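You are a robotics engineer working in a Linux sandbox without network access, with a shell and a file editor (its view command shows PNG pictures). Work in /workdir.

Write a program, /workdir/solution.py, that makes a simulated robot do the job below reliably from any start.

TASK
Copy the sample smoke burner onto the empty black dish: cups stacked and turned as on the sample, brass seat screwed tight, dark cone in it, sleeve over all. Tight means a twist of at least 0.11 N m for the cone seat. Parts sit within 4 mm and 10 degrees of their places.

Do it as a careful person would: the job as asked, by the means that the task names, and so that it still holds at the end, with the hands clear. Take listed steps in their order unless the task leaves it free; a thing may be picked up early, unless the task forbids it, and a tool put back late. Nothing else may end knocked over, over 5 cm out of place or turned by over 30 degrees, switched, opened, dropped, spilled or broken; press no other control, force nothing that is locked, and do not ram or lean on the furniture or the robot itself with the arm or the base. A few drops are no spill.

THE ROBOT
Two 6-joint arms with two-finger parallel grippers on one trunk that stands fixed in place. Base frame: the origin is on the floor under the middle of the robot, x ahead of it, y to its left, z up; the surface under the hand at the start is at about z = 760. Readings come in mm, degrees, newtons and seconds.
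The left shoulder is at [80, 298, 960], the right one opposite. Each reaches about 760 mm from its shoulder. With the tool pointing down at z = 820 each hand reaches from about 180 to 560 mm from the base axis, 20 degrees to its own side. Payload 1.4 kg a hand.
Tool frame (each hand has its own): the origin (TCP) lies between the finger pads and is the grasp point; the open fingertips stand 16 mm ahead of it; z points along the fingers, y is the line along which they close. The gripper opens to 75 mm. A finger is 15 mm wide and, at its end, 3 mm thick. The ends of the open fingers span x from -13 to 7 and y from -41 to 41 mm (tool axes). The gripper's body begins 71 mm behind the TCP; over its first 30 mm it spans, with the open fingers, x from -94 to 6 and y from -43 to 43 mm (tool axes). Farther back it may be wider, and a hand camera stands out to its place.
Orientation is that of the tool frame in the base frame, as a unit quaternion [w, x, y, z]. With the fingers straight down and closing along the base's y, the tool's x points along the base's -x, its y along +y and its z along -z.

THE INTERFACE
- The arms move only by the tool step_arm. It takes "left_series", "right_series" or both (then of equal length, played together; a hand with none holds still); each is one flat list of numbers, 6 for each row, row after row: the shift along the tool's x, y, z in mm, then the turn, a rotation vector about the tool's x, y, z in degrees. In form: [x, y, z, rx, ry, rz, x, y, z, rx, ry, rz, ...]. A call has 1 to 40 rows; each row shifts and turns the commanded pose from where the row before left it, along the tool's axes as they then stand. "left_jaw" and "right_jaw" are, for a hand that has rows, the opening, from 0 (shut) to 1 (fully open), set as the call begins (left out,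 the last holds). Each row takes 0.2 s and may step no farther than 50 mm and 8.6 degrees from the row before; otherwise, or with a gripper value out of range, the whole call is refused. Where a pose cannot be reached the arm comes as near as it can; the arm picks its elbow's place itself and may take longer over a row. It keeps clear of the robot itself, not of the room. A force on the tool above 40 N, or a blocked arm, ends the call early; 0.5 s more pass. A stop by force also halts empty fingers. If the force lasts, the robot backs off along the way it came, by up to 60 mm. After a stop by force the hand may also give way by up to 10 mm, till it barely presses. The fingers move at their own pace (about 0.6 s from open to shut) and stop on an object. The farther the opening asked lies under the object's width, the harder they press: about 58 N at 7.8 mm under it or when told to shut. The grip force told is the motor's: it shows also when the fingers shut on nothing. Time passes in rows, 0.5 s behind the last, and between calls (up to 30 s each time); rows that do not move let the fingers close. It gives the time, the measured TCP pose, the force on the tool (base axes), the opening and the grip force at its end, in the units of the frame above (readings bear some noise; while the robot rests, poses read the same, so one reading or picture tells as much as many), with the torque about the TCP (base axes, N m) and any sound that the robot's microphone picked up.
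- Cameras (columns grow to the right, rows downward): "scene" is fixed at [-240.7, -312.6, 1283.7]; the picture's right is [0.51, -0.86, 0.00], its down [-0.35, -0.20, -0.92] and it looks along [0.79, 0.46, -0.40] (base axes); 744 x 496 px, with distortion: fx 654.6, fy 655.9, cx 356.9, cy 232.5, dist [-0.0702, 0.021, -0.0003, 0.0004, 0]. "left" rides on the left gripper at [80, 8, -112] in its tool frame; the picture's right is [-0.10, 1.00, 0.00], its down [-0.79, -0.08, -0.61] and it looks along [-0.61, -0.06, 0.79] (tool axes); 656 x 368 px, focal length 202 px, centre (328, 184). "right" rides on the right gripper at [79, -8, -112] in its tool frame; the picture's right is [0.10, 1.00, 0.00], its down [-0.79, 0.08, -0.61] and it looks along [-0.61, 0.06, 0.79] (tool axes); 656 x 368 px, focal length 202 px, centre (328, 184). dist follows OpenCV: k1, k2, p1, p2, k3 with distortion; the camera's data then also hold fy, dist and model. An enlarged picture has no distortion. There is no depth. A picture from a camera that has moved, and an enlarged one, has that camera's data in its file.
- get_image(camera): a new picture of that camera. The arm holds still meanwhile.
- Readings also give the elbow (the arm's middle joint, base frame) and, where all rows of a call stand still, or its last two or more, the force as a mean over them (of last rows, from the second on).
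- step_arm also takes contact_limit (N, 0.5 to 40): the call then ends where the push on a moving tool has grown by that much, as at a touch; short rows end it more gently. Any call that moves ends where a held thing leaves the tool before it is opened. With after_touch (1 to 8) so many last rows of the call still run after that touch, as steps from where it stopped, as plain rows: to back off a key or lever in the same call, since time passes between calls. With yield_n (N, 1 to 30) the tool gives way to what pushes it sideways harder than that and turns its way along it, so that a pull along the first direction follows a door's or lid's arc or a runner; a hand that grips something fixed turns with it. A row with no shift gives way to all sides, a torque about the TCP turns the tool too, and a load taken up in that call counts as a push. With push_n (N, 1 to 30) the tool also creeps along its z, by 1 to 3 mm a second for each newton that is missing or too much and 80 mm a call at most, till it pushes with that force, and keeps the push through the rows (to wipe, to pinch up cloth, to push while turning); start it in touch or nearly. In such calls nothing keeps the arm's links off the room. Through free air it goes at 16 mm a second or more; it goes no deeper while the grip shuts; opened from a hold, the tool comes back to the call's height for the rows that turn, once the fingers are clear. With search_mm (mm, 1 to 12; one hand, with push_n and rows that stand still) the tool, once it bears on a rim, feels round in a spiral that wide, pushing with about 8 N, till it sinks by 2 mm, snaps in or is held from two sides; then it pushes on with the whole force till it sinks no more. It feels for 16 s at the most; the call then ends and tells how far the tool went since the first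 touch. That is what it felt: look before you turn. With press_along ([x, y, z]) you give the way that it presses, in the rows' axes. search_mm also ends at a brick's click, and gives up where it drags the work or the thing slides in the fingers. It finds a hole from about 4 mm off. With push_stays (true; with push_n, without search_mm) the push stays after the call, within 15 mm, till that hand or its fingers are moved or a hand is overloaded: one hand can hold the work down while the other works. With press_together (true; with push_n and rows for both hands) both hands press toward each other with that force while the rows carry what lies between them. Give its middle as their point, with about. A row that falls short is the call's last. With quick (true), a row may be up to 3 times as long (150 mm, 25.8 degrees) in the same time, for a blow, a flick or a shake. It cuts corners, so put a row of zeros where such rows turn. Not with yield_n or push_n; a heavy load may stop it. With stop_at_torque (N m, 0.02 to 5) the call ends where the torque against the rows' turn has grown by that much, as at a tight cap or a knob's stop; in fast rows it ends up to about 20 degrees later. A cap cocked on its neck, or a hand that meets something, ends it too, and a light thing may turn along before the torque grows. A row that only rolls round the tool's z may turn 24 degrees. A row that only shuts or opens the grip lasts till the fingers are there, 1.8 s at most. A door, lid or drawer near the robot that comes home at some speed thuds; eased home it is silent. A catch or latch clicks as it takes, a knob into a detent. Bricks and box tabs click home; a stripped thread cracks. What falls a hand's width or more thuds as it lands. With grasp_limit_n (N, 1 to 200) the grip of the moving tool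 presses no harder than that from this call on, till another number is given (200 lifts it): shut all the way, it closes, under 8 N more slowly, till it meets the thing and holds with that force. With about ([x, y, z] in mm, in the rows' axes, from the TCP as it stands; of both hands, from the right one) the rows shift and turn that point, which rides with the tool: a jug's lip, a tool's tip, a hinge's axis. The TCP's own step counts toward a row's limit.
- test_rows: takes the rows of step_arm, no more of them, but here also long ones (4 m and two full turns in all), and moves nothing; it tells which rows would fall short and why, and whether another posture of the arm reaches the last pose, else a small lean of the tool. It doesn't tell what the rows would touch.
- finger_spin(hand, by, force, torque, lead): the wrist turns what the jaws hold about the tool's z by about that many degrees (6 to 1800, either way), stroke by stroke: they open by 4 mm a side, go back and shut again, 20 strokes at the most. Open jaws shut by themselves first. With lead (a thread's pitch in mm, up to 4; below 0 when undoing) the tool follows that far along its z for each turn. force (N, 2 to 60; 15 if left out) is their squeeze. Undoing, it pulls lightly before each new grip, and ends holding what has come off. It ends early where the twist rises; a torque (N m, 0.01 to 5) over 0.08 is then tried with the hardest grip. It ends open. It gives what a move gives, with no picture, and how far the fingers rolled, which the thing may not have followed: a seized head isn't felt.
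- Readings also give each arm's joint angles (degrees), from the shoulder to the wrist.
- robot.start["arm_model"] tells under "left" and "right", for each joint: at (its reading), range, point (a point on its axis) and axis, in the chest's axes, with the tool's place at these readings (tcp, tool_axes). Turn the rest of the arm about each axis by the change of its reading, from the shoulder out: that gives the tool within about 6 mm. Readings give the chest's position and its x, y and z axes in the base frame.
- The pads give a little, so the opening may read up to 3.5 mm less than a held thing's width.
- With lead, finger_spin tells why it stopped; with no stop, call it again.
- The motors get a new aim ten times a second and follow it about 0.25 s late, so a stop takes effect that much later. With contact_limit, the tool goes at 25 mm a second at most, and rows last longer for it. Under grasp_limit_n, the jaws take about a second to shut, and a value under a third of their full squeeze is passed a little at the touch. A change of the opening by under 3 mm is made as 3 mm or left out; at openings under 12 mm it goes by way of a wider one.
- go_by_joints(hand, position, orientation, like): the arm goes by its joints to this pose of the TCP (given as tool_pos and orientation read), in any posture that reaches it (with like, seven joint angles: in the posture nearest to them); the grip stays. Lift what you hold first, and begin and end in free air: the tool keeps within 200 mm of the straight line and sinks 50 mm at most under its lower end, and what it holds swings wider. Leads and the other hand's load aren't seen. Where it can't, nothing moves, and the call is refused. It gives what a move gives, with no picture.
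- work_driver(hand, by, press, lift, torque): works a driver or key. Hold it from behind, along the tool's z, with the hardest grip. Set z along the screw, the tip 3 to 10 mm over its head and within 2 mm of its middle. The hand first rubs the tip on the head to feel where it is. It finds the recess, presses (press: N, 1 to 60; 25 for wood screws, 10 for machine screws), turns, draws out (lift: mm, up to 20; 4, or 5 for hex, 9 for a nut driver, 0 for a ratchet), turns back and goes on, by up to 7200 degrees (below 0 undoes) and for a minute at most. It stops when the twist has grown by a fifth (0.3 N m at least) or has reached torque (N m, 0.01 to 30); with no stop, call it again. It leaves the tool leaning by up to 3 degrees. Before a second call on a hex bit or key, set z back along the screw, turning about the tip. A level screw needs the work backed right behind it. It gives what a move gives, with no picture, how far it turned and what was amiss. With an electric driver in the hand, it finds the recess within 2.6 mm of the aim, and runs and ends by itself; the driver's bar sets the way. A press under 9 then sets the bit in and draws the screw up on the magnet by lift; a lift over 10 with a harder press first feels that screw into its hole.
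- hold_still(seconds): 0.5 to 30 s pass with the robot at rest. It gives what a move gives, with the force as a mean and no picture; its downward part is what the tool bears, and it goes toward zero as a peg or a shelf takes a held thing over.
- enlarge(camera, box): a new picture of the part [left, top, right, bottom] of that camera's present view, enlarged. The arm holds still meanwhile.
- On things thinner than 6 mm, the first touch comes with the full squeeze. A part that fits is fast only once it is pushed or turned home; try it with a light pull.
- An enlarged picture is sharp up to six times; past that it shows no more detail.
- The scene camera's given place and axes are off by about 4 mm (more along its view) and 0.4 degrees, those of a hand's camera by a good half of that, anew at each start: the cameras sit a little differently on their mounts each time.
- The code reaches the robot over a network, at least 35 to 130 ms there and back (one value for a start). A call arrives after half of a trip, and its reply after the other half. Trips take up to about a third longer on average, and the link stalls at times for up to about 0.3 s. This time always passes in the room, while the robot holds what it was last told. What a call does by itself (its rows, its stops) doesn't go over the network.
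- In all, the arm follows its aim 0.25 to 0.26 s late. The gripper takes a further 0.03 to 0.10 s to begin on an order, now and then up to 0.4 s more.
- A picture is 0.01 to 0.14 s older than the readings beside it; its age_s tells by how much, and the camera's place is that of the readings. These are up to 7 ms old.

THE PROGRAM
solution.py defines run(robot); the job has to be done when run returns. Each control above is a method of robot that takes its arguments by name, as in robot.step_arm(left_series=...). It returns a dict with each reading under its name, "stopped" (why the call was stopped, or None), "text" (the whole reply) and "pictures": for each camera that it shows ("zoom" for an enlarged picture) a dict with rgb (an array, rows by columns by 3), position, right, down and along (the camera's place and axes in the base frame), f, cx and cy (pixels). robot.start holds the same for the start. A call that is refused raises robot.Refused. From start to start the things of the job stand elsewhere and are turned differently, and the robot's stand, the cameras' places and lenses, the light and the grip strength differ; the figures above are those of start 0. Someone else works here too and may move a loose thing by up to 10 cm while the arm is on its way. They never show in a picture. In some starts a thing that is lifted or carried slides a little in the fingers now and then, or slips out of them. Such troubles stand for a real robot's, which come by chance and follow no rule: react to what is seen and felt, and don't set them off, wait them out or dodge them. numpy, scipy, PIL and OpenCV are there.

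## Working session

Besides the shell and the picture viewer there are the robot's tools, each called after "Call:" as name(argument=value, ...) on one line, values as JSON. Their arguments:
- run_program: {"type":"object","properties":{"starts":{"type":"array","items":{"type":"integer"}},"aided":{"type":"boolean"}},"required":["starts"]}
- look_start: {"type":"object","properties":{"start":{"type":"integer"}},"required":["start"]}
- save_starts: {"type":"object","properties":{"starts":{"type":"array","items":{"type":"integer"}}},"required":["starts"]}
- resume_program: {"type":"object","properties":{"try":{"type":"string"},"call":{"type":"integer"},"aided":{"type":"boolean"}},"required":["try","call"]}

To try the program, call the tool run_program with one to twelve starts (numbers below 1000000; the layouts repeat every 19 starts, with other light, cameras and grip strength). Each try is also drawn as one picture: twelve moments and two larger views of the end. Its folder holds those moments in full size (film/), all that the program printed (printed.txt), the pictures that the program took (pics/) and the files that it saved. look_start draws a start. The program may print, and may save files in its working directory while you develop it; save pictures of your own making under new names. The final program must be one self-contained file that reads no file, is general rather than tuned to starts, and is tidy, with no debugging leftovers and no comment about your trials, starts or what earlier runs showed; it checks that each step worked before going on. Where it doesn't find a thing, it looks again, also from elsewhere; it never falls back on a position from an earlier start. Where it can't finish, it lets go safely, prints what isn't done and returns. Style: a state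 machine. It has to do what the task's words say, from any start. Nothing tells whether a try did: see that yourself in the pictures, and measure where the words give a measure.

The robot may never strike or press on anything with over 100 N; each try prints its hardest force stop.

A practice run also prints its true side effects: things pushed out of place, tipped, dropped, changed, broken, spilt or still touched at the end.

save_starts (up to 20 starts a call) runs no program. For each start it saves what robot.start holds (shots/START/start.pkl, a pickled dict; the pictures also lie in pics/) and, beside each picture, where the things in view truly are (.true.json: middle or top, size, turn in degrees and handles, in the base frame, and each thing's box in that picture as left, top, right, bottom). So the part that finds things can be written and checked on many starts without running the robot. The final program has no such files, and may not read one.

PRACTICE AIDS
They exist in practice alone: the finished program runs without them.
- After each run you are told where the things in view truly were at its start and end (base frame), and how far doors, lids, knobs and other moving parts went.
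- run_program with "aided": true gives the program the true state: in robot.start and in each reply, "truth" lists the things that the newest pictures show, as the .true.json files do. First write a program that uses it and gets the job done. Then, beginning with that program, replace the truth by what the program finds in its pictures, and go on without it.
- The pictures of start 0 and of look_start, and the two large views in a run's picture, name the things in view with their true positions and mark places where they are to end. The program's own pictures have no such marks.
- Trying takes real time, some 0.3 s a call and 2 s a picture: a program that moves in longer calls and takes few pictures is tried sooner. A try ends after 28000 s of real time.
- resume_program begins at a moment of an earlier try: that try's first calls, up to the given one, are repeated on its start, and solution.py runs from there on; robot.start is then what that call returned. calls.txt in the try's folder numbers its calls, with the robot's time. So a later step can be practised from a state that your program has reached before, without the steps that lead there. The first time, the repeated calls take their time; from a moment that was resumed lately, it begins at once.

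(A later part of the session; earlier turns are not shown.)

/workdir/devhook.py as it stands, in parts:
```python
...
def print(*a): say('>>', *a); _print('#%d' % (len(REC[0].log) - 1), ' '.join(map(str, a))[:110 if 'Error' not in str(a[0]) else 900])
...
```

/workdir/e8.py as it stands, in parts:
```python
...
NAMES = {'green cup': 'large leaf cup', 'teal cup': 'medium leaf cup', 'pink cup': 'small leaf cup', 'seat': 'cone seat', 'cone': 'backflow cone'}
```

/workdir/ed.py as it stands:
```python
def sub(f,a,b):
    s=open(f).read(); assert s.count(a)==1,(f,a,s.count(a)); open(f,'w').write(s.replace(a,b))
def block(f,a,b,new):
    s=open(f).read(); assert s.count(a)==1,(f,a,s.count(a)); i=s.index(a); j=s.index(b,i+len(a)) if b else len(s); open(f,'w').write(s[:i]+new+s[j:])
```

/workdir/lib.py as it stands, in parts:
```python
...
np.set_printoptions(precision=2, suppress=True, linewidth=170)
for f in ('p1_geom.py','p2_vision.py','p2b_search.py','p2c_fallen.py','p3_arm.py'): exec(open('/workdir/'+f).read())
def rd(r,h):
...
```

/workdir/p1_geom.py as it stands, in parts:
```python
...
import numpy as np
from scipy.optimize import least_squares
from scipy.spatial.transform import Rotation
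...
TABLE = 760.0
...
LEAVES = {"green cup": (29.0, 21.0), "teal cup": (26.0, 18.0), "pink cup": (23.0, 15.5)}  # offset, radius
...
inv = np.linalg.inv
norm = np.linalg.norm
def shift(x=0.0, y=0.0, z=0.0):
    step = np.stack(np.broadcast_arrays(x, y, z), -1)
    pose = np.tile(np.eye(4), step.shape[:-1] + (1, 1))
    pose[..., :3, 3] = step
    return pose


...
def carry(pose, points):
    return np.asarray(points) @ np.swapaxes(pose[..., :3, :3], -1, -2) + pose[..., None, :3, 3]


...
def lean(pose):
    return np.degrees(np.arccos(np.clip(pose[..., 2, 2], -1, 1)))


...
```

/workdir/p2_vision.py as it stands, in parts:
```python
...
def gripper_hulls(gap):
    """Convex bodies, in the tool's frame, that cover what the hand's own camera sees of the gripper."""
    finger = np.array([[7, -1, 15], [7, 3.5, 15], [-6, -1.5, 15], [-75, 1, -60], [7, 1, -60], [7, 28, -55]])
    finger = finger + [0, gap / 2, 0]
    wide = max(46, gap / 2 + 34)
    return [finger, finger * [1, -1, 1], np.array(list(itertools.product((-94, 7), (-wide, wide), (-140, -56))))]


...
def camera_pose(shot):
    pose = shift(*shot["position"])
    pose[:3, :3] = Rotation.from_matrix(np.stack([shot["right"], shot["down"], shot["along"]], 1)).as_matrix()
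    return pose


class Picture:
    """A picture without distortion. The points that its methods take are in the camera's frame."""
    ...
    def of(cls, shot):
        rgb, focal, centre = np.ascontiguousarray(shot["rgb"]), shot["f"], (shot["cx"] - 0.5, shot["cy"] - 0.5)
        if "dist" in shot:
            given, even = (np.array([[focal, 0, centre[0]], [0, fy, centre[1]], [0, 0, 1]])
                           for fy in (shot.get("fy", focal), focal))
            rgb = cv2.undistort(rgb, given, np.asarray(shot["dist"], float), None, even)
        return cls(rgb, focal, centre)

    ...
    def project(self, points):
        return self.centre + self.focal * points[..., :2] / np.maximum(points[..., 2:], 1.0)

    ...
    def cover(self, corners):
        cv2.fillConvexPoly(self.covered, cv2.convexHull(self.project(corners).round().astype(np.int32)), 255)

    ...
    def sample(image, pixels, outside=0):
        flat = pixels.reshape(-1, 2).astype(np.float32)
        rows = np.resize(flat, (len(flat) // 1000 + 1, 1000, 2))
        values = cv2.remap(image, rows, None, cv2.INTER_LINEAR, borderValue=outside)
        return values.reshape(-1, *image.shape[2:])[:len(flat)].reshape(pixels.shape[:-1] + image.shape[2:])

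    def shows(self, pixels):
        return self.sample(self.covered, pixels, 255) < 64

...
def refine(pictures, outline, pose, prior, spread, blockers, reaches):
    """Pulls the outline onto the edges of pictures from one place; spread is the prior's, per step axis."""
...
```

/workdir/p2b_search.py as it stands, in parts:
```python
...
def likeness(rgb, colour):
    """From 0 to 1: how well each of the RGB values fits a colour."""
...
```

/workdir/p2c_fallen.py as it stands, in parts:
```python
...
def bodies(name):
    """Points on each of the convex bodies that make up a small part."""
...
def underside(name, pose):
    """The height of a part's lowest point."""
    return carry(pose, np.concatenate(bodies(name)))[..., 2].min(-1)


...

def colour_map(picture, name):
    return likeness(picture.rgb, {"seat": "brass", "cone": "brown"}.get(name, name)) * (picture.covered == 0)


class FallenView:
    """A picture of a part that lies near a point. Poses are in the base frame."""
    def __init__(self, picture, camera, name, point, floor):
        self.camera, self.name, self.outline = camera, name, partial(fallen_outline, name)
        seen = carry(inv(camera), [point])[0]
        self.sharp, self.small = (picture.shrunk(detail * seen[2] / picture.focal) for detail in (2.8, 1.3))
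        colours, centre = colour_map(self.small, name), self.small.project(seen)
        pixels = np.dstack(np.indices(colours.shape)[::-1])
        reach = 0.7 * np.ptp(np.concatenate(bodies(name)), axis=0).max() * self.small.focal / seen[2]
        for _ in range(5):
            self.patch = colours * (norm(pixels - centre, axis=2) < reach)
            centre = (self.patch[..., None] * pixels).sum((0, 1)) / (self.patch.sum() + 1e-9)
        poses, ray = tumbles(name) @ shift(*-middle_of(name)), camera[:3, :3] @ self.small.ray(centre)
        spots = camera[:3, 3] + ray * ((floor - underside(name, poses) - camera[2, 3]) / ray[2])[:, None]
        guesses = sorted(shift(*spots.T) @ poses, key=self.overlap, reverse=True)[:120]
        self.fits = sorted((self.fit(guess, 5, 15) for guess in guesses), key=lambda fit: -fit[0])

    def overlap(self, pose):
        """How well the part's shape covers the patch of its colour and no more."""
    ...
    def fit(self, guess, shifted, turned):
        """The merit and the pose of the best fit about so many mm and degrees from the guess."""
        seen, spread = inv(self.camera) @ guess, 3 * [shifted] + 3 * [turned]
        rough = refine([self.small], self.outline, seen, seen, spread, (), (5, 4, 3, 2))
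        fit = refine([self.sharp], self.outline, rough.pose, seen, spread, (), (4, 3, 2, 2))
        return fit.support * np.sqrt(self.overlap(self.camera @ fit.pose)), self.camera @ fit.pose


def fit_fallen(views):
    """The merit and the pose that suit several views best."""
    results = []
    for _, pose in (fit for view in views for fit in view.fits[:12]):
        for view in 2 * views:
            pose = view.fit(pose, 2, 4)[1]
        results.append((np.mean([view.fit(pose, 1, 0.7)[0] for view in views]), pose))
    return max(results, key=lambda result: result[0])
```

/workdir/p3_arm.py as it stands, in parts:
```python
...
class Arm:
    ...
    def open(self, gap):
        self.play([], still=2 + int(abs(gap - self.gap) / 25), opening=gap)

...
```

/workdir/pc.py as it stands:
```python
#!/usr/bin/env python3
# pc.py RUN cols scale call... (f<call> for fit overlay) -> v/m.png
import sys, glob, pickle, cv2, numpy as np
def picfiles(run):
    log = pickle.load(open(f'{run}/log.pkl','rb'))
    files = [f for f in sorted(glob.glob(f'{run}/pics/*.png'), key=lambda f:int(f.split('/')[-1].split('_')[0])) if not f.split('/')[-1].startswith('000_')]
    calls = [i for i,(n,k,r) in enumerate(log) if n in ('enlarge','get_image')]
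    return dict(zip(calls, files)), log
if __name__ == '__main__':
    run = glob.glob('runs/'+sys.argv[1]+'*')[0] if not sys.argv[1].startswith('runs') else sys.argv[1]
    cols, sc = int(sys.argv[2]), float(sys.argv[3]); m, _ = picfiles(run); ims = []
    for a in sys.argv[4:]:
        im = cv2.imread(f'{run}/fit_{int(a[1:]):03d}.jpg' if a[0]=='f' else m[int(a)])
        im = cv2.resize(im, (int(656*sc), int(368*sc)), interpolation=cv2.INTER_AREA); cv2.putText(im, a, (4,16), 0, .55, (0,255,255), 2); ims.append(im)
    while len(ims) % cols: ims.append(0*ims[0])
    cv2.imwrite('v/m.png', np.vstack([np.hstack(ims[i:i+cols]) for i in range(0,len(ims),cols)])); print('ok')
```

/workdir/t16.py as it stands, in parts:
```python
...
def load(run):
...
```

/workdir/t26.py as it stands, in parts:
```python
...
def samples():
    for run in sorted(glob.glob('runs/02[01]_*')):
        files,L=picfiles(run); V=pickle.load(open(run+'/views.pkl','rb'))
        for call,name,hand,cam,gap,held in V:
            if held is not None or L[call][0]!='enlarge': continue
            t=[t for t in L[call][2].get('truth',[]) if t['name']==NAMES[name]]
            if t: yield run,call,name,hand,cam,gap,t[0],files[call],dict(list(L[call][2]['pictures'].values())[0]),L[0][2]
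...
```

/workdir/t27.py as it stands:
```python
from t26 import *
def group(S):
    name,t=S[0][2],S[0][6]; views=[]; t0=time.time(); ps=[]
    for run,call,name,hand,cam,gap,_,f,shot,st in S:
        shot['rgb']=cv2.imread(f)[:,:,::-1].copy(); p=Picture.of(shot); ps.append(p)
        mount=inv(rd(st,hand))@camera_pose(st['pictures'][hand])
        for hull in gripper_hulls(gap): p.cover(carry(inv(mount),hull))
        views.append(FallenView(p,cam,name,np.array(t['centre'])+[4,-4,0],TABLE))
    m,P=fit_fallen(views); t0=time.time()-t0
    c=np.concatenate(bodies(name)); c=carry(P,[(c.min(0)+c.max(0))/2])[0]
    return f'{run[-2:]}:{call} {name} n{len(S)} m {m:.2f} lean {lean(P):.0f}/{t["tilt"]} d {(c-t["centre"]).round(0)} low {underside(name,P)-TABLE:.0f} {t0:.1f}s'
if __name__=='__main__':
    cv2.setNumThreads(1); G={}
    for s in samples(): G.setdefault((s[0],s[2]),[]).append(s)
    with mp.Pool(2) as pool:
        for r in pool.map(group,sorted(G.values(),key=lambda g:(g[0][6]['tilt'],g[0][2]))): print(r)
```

View /workdir/v/m.png

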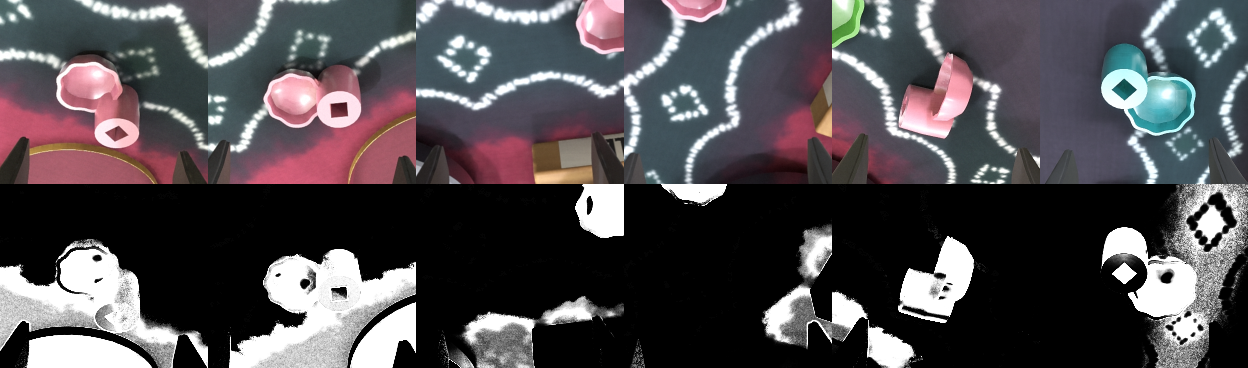

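```bash
cd /workdir && cp -r p2c_fallen.py /tmp/p2c_old.py && mkdir -p bak && cp p*.py devhook.py bak/ && cat ed.py && python3 - <<'EOF'
from ed import *
f='p2c_fallen.py'
sub(f,'''def colour_map(picture, name):
    return likeness(picture.rgb, {"seat": "brass", "cone": "brown"}.get(name, name)) * (picture.covered == 0)
''','''def colour_map(rgb, name, around):
    """How well each pixel fits the part's colour, unless that colour is common among the pixels around."""
    cells = np.ravel_multi_index(np.moveaxis(cv2.GaussianBlur(rgb, (0, 0), 0.7) // 16, -1, 0), (16, 16, 16))
    counts = np.bincount(cells[around], minlength=16 ** 3).reshape(16, 16, 16)
    common = gaussian_filter(counts / (counts.sum() + 1), 0.6).ravel()[cells]
    return likeness(rgb, {"seat": "brass", "cone": "brown"}.get(name, name)) / (1 + (common / 0.008) ** 2)


def colour_spots(picture, camera, name, area):
    """The points in the area (two corners) at which the picture shows a patch of the part's colour and size."""
    step, size = 2.0, np.ptp(np.concatenate(bodies(name)), axis=0).mean()
    points = shift(*np.meshgrid(*(np.arange(low, high, step) for low, high in zip(*area))), TABLE + 10)[..., :3, 3]
    pixels = picture.project(carry(inv(camera), points))
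    shown = picture.shows(pixels)
    colours = colour_map(picture.sample(picture.rgb, pixels), name, shown) * shown
    scores = gaussian_filter(colours, 0.25 * size / step) - gaussian_filter(colours, 0.8 * size / step)
    peaks = (scores >= cv2.dilate(scores, np.ones((21, 21)))) & (scores > 0.08)
    return points[peaks][np.argsort(-scores[peaks])]
''')
sub(f,'''        colours, centre = colour_map(self.small, name), self.small.project(seen)
        pixels = np.dstack(np.indices(colours.shape)[::-1])
        reach = 0.7 * np.ptp(np.concatenate(bodies(name)), axis=0).max() * self.small.focal / seen[2]
''','''        shown, centre = self.small.covered == 0, self.small.project(seen)
        pixels = np.dstack(np.indices(shown.shape)[::-1])
        reach = 0.7 * np.ptp(np.concatenate(bodies(name)), axis=0).max() * self.small.focal / seen[2]
        colours = colour_map(self.small.rgb, name, shown & (norm(pixels - centre, axis=2) > 1.1 * reach)) * shown
''')
sub('p1_geom.py','from scipy.optimize','from scipy.ndimage import gaussian_filter\nfrom scipy.optimize')
EOF
cat > t29.py <<'EOF'
from t26 import *
for run in sorted(glob.glob('runs/02[01]_*')):
    files,L=picfiles(run); V=pickle.load(open(run+'/views.pkl','rb')); st=L[0][2]
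    for k,(call,name,hand,cam,gap,held) in enumerate(V):
        if held is not None or L[call][0]!='get_image' or (V[k-1][1]==name and V[k-1][5] is None and k): continue
        t=[t for t in L[call][2].get('truth',[]) if t['name']==NAMES[name]]
        if not t: print(run[-2:],call,name,'no truth'); continue
        t=t[0]; shot=dict(list(L[call][2]['pictures'].values())[0]); shot['rgb']=cv2.imread(files[call])[:,:,::-1].copy(); p=Picture.of(shot)
        mount=inv(rd(st,hand))@camera_pose(st['pictures'][hand])
        for hull in gripper_hulls(gap): p.cover(carry(inv(mount),hull))
        c=np.array(t['centre'][:2]); S=colour_spots(p,cam,name,(c-[150,130],c+[130,150])); d=norm(S[:,:2]-c,axis=1)
        print(run[-2:],call,name,t['tilt'],len(S),d[:4].round().astype(int),end=' | ' if k%2 else '\n')
EOF
python3 t29.py; echo; OMP_NUM_THREADS=1 python3 t27.py | awk '{printf "%s | ", $0; if (NR%2==0) print ""}'
```

```text
def sub(f,a,b):
    s=open(f).read(); assert s.count(a)==1,(f,a,s.count(a)); open(f,'w').write(s.replace(a,b))
def block(f,a,b,new):
    s=open(f).read(); assert s.count(a)==1,(f,a,s.count(a)); i=s.index(a); j=s.index(b,i+len(a)) if b else len(s); open(f,'w').write(s[:i]+new+s[j:])
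20 81 pink cup 90 5 [  8 144  78 134] | 20 101 seat 0 3 [  4 190 103] | 20 120 green cup 0 1 [6]
20 137 cone 0 5 [  4 181 113 141]
20 160 teal cup 0 1 [6] | 19 80 green cup 0 1 [6] | 19 97 seat 0 3 [  4 196 109] | 19 114 teal cup 0 1 [7] | 19 132 pink cup 90 2 [ 13 128] | 19 149 cone 101 5 [ 10 103  90 116] | 21 89 green cup 163 1 [10]
21 110 seat 54 5 [  3 115 113 137]
21 126 pink cup 0 9 [  8  97 152  98]
21 148 cone 101 4 [  4 108 142  67]
22 81 pink cup 0 4 [  4 152 196 173] | 22 101 green cup 0 1 [2] | 22 126 teal cup 0 2 [ 4 68]
22 148 seat 54 2 [ 4 88]
22 166 cone 101 4 [  4 145 187 131]
24 80 cone 101 4 [  6 143 115  97]
24 104 green cup 0 1 [2]
24 128 pink cup 90 7 [ 12  74 172  72] | 24 150 teal cup 0 2 [ 9 97]
25 86 seat 54 5 [  2 102  70  44]
25 104 cone 0 6 [  2 137 179 103]
25 129 teal cup 0 3 [ 10 140  91] | 26 80 cone 0 2 [  2 122]
26 97 teal cup 0 1 [4]
26 122 pink cup 0 5 [ 10 106 173 142] | 26 148 green cup 0 1 [8]

20:142 cone n3 m 0.84 lean 1/0 d [2. 1. 2.] low 2 4.0s | 25:109 cone n3 m 0.91 lean 0/0 d [0. 1. 0.] low 0 3.9s | 
26:85 cone n3 m 0.92 lean 1/0 d [ 1. -2. -1.] low -1 3.9s | 20:125 green cup n3 m 0.73 lean 0/0 d [1. 1. 1.] low 1 6.5s | 
19:85 green cup n3 m 0.70 lean 1/0 d [-1. -0.  3.] low 3 6.1s | 22:106 green cup n3 m 0.71 lean 1/0 d [-1. -1.  0.] low -0 6.4s | 
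24:109 green cup n3 m 0.74 lean 0/0 d [-0.  0.  2.] low 2 6.3s | 26:153 green cup n3 m 0.72 lean 0/0 d [ 1. -3. -0.] low -0 6.4s | 
21:131 pink cup n3 m 0.35 lean 180/0 d [10. -2.  2.] low 2 6.3s | 22:86 pink cup n3 m 0.17 lean 9/0 d [ 5.  1. -1.] low -4 6.1s | 
26:127 pink cup n3 m 0.74 lean 0/0 d [-1. -2.  0.] low 0 6.2s | 20:106 seat n3 m 0.70 lean 0/0 d [0. 2. 2.] low 2 4.7s | 
19:102 seat n3 m 0.75 lean 0/0 d [ 0. -2.  2.] low 2 4.8s | 20:165 teal cup n3 m 0.71 lean 0/0 d [-0. -0.  1.] low 0 6.3s | 
19:119 teal cup n3 m 0.69 lean 0/0 d [-1. -0.  1.] low 1 6.3s | 22:131 teal cup n3 m 0.68 lean 0/0 d [-1.  1. -0.] low -0 6.4s | 
24:155 teal cup n3 m 0.63 lean 0/0 d [0. 1. 1.] low 1 6.2s | 25:134 teal cup n3 m 0.70 lean 0/0 d [1. 0. 0.] low 0 6.3s | 
26:102 teal cup n3 m 0.66 lean 0/0 d [-0. -2.  1.] low 1 6.3s | 21:115 seat n3 m 0.88 lean 55/54 d [-1. -2.  3.] low 1 4.7s | 
22:153 seat n3 m 0.66 lean 54/54 d [-1.  0.  2.] low 1 4.8s | 25:91 seat n3 m 0.86 lean 54/54 d [-0.  0.  1.] low -0 4.7s | 
20:86 pink cup n3 m 0.68 lean 90/90 d [1. 1. 2.] low 2 6.3s | 19:137 pink cup n3 m 0.74 lean 90/90 d [-1. -1.  0.] low 0 6.2s | 
24:133 pink cup n3 m 0.57 lean 90/90 d [-1.  0.  2.] low 2 6.3s | 19:154 cone n3 m 0.76 lean 102/101 d [ 0. -2. -0.] low -1 3.9s | 
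21:153 cone n3 m 0.74 lean 100/101 d [ 2. -3. -1.] low -1 4.0s | 22:171 cone n3 m 0.84 lean 101/101 d [1. 0. 1.] low 1 3.8s | 
24:85 cone n3 m 0.70 lean 101/101 d [1. 0. 0.] low 0 4.0s | 21:94 green cup n3 m 0.74 lean 163/163 d [-0. -2.  1.] low 1 6.3s | 
```

```bash
cd /workdir && cat > t28.py <<'EOF'
from t26 import *
ims=[]
for s in samples():
    run,call,name,hand,cam,gap,t,f,shot,st=s
    if run[-2:] in ('21','22') and name=='pink cup':
        shot['rgb']=cv2.imread(f)[:,:,::-1].copy(); p=Picture.of(shot)
        mount=inv(rd(st,hand))@camera_pose(st['pictures'][hand])
        for hull in gripper_hulls(gap): p.cover(carry(inv(mount),hull))
        v=FallenView(p,cam,name,np.array(t['centre'])+[4,-4,0],TABLE)
        print(run[-2:],call,[(round(m,2),round(lean(P))) for m,P in v.fits[:5]])
        a=cv2.resize(v.small.rgb[:,:,::-1],(240,135)); m=cv2.resize((v.patch*255).astype(np.uint8),(240,135))
        ims.append(np.vstack([a,np.dstack([m]*3)]))
cv2.imwrite('v/m.png',np.hstack(ims))
EOF
OMP_NUM_THREADS=1 python3 t28.py
```

```text
21 127 [(np.float64(0.46), 34), (np.float64(0.4), 44), (np.float64(0.37), 36), (np.float64(0.37), 32), (np.float64(0.36), 42)]
21 129 [(np.float64(0.3), 180), (np.float64(0.28), 87), (np.float64(0.25), 171), (np.float64(0.24), 70), (np.float64(0.23), 117)]
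21 131 [(np.float64(0.31), 54), (np.float64(0.26), 72), (np.float64(0.23), 42), (np.float64(0.23), 78), (np.float64(0.23), 161)]
22 82 [(np.float64(0.62), 179), (np.float64(0.51), 55), (np.float64(0.49), 15), (np.float64(0.48), 146), (np.float64(0.47), 48)]
22 84 [(np.float64(0.52), 127), (np.float64(0.5), 127), (np.float64(0.42), 132), (np.float64(0.42), 80), (np.float64(0.41), 127)]
22 86 [(np.float64(0.46), 112), (np.float64(0.37), 116), (np.float64(0.37), 114), (np.float64(0.36), 113), (np.float64(0.34), 116)]
```

View /workdir/v/m.png

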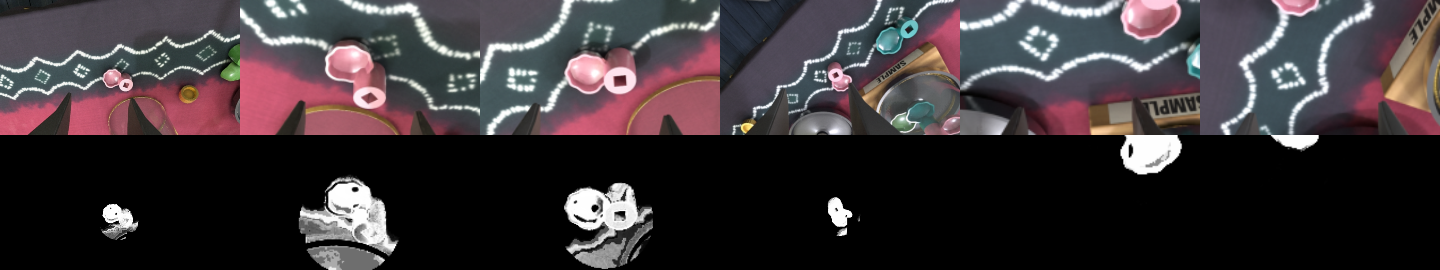

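```bash
cd /workdir && for thr in 0.003 0.0015; do sed -i -E "s/\(common \/ [0-9.]+\)/(common \/ $thr)/" p2c_fallen.py; echo THR $thr; OMP_NUM_THREADS=1 python3 t27.py | awk '{for(i=1;i<=NF;i++) if($i=="m") printf "%s %s %s %s| ", $1,$2,$(i+1),$(i+3)}'; echo; python3 t29.py | grep -o '\[ *[0-9]*' | tr -d '[ ' | tr '\n' ' '; echo; done
```

```text
THR 0.003
20:142 cone 0.82 1/0| 25:109 cone 0.90 0/0| 26:85 cone 0.90 1/0| 20:125 green 0.72 0/0| 19:85 green 0.70 1/0| 22:106 green 0.70 1/0| 24:109 green 0.74 0/0| 26:153 green 0.72 0/0| 21:131 pink 0.65 0/0| 22:86 pink 0.18 9/0| 26:127 pink 0.73 0/0| 20:106 seat 0.59 179/0| 19:102 seat 0.74 0/0| 20:165 teal 0.71 0/0| 19:119 teal 0.70 0/0| 22:131 teal 0.69 0/0| 24:155 teal 0.64 0/0| 25:134 teal 0.71 0/0| 26:102 teal 0.66 0/0| 21:115 seat 0.88 55/54| 22:153 seat 0.66 54/54| 25:91 seat 0.84 54/54| 20:86 pink 0.68 90/90| 19:137 pink 0.74 90/90| 24:133 pink 0.55 90/90| 19:154 cone 0.77 99/101| 21:153 cone 0.68 100/101| 22:171 cone 0.82 101/101| 24:85 cone 0.69 100/101| 21:94 green 0.74 163/163| 
8 6 4 181 6 6 4 7 11 10 8 3 8 4 4 2 4 4 6 6 2 12 9 4 135 10 2 4 10 10 
THR 0.0015
20:142 cone 0.78 1/0| 25:109 cone 0.87 1/0| 26:85 cone 0.87 1/0| 20:125 green 0.72 0/0| 19:85 green 0.69 1/0| 22:106 green 0.70 1/0| 24:109 green 0.74 0/0| 26:153 green 0.72 0/0| 21:131 pink 0.64 0/0| 22:86 pink 0.21 4/0| 26:127 pink 0.72 0/0| 20:106 seat 0.57 180/0| 19:102 seat 0.74 0/0| 20:165 teal 0.70 0/0| 19:119 teal 0.69 0/0| 22:131 teal 0.69 0/0| 24:155 teal 0.65 0/0| 25:134 teal 0.70 1/0| 26:102 teal 0.66 0/0| 21:115 seat 0.88 54/54| 22:153 seat 0.66 54/54| 25:91 seat 0.82 54/54| 20:86 pink 0.67 90/90| 19:137 pink 0.74 90/90| 24:133 pink 0.53 90/90| 19:154 cone 0.72 98/101| 21:153 cone 0.59 99/101| 22:171 cone 0.81 100/101| 24:85 cone 0.68 100/101| 21:94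 green 0.74 163/163| 
8 8 9 144 6 4 8 6 11 10 7 2 10 4 4 4 6 4 170 6 2 10 7 4 133 15 2 10 10 8 
```

```bash
cd /workdir && sed -i -E "s/\(common \/ [0-9.]+\)/(common \/ 0.004)/" p2c_fallen.py && python3 - <<'EOF'
from ed import *
f='p2c_fallen.py'
sub(f,'''        guesses = sorted(shift(*spots.T) @ poses, key=self.overlap, reverse=True)[:120]
        self.fits = sorted((self.fit(guess, 5, 15) for guess in guesses), key=lambda fit: -fit[0])
''','''        guesses = sorted(shift(*spots.T) @ poses, key=self.overlap, reverse=True)[:150]
        self.fits, axes = [], [X, Z] if name in LEAVES else [Z]
        for merit, pose in sorted((self.fit(guess, 5, 15) for guess in guesses), key=lambda fit: -fit[0]):
            if all(norm((pose - other)[:3, axes]) > 0.15 for _, other in self.fits):
                self.fits.append((merit, pose))
''')
EOF
OMP_NUM_THREADS=1 python3 t27.py | awk '{for(i=1;i<=NF;i++) if($i=="m") printf "%s %s %s %s| ", $1,$2,$(i+1),$(i+3)}'
```

```text
20:142 cone 0.83 0/0| 25:109 cone 0.90 0/0| 26:85 cone 0.91 1/0| 20:125 green 0.73 0/0| 19:85 green 0.70 1/0| 22:106 green 0.71 1/0| 24:109 green 0.74 0/0| 26:153 green 0.71 0/0| 21:131 pink 0.45 180/0| 22:86 pink 0.17 13/0| 26:127 pink 0.73 0/0| 20:106 seat 0.69 0/0| 19:102 seat 0.74 0/0| 20:165 teal 0.71 0/0| 19:119 teal 0.69 0/0| 22:131 teal 0.69 0/0| 24:155 teal 0.63 0/0| 25:134 teal 0.70 0/0| 26:102 teal 0.66 0/0| 21:115 seat 0.88 54/54| 22:153 seat 0.66 54/54| 25:91 seat 0.85 55/54| 20:86 pink 0.68 90/90| 19:137 pink 0.74 90/90| 24:133 pink 0.56 90/90| 19:154 cone 0.77 98/101| 21:153 cone 0.70 100/101| 22:171 cone 0.83 100/101| 24:85 cone 0.71 99/101| 21:94 green 0.74 163/163| 
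```

```bash
cd /workdir && python3 - <<'EOF'
from ed import *
f='p2c_fallen.py'
sub(f,'''            centre = (self.patch[..., None] * pixels).sum((0, 1)) / (self.patch.sum() + 1e-9)
''','''            centre = np.average(pixels, (0, 1), np.dstack(2 * [self.patch ** 3 + 1e-9]))
''')
EOF
OMP_NUM_THREADS=1 python3 t27.py | awk '{for(i=1;i<=NF;i++) if($i=="m") printf "%s %s %s %s| ", $1,$2,$(i+1),$(i+3)}'
```

```text
20:142 cone 0.84 1/0| 25:109 cone 0.91 0/0| 26:85 cone 0.91 1/0| 20:125 green 0.72 0/0| 19:85 green 0.70 1/0| 22:106 green 0.71 1/0| 24:109 green 0.74 0/0| 26:153 green 0.73 0/0| 21:131 pink 0.65 0/0| 22:86 pink 0.22 5/0| 26:127 pink 0.74 0/0| 20:106 seat 0.59 179/0| 19:102 seat 0.75 0/0| 20:165 teal 0.71 0/0| 19:119 teal 0.69 0/0| 22:131 teal 0.69 0/0| 24:155 teal 0.64 0/0| 25:134 teal 0.70 1/0| 26:102 teal 0.66 0/0| 21:115 seat 0.88 55/54| 22:153 seat 0.66 54/54| 25:91 seat 0.85 55/54| 20:86 pink 0.68 90/90| 19:137 pink 0.74 90/90| 24:133 pink 0.56 90/90| 19:154 cone 0.76 100/101| 21:153 cone 0.70 100/101| 22:171 cone 0.83 101/101| 24:85 cone 0.70 100/101| 21:94 green 0.74 163/163| 
```

```bash
cd /workdir && cat > t28.py <<'EOF'
from t26 import *
V=[]
for s in samples():
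    run,call,name,hand,cam,gap,t,f,shot,st=s
    if run[-2:]=='20' and name=='seat':
        shot['rgb']=cv2.imread(f)[:,:,::-1].copy(); p=Picture.of(shot)
        mount=inv(rd(st,hand))@camera_pose(st['pictures'][hand])
        for hull in gripper_hulls(gap): p.cover(carry(inv(mount),hull))
        v=FallenView(p,cam,name,np.array(t['centre'])+[4,-4,0],TABLE); V.append(v)
        print(run[-2:],call,[(round(float(m),2),round(lean(P)),round(underside(name,P)-TABLE)) for m,P in v.fits[:12]])
m,P=fit_fallen(V); print(m,lean(P),underside('seat',P)-TABLE)
EOF
OMP_NUM_THREADS=1 python3 t28.py
```

```text
20 102 [(0.66, 178, 10), (0.65, 26, 1), (0.58, 153, -7), (0.58, 146, 6), (0.55, 59, 5), (0.55, 43, 0), (0.52, 167, 4), (0.52, 163, 13), (0.51, 45, 0), (0.5, 147, -6), (0.5, 23, -9), (0.49, 23, -10)]
20 104 [(0.63, 1, 1), (0.39, 9, 1), (0.38, 166, -2), (0.38, 79, -2), (0.35, 160, -1), (0.35, 42, 5), (0.34, 120, -7), (0.33, 48, -2), (0.31, 49, -1), (0.3, 36, -9), (0.3, 139, -9), (0.3, 63, -2)]
20 106 [(0.65, 0, 1), (0.48, 17, 0), (0.46, 140, 6), (0.39, 158, -4), (0.36, 110, -1), (0.36, 169, -3), (0.35, 127, -2), (0.34, 108, -2), (0.33, 45, -3), (0.32, 125, -1), (0.31, 51, -5), (0.31, 143, -10)]
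0.5928765021058003 179.47415298824967 9.405187418721084
```

```bash
cd /workdir && python3 - <<'EOF'
from ed import *
f='p2c_fallen.py'
sub(f,'''        self.camera, self.name, self.outline = camera, name, partial(fallen_outline, name)
''','''        self.camera, self.name, self.floor = camera, name, floor
''')
sub(f,'''        rough = refine([self.small], self.outline, seen, seen, spread, (), (5, 4, 3, 2))
        fit = refine([self.sharp], self.outline, rough.pose, seen, spread, (), (4, 3, 2, 2))
        return fit.support * np.sqrt(self.overlap(self.camera @ fit.pose)), self.camera @ fit.pose
''','''        outline = partial(fallen_outline, self.name)
        rough = refine([self.small], outline, seen, seen, spread, (), (5, 4, 3, 2))
        fit = refine([self.sharp], outline, rough.pose, seen, spread, (), (4, 3, 2, 2))
        pose = self.camera @ fit.pose
        resting = np.exp(-((underside(self.name, pose) - self.floor) / 20) ** 2)
        return fit.support * np.sqrt(self.overlap(pose)) * resting, pose
''')
block(f,'def fit_fallen(views):',None,'''def fit_fallen(views):
    """The merit and the pose that suit several views best."""
    poses = []
    for _, pose in (fit for view in views for fit in view.fits[:8]):
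        for _ in range(3):
            poses.append(pose)
            for view in views:
                pose = view.fit(pose, 2, 4)[1]
    merits = [np.mean([view.fit(pose, 1, 0.7)[0] for view in views]) for pose in poses]
    return max(merits), poses[np.argmax(merits)]
''')
EOF
OMP_NUM_THREADS=1 python3 t27.py | awk '{for(i=1;i<=NF;i++) if($i=="m") printf "%s %s %s %s %s| ", $1,$2,$(i+1),$(i+3),$(NF-1)}'
```

```text
20:142 cone 0.83 0/0 2| 25:109 cone 0.91 0/0 0| 26:85 cone 0.91 1/0 -1| 20:125 green 0.72 1/0 0| 19:85 green 0.69 1/0 3| 22:106 green 0.71 1/0 -0| 24:109 green 0.74 0/0 2| 26:153 green 0.72 0/0 0| 21:131 pink 0.65 0/0 2| 22:86 pink 0.24 3/0 1| 26:127 pink 0.74 0/0 0| 20:106 seat 0.70 0/0 1| 19:102 seat 0.74 0/0 2| 20:165 teal 0.71 0/0 2| 19:119 teal 0.70 0/0 1| 22:131 teal 0.69 0/0 -0| 24:155 teal 0.64 0/0 1| 25:134 teal 0.70 1/0 -0| 26:102 teal 0.66 0/0 1| 21:115 seat 0.88 55/54 1| 22:153 seat 0.66 54/54 1| 25:91 seat 0.85 55/54 -0| 20:86 pink 0.68 90/90 2| 19:137 pink 0.74 90/90 -0| 24:133 pink 0.56 90/90 1| 19:154 cone 0.75 98/101 -2| 21:153 cone 0.70 101/101 -1| 22:171 cone 0.83 101/101 1| 24:85 cone 0.70 98/101 0| 21:94 green 0.74 163/163 1| 
```

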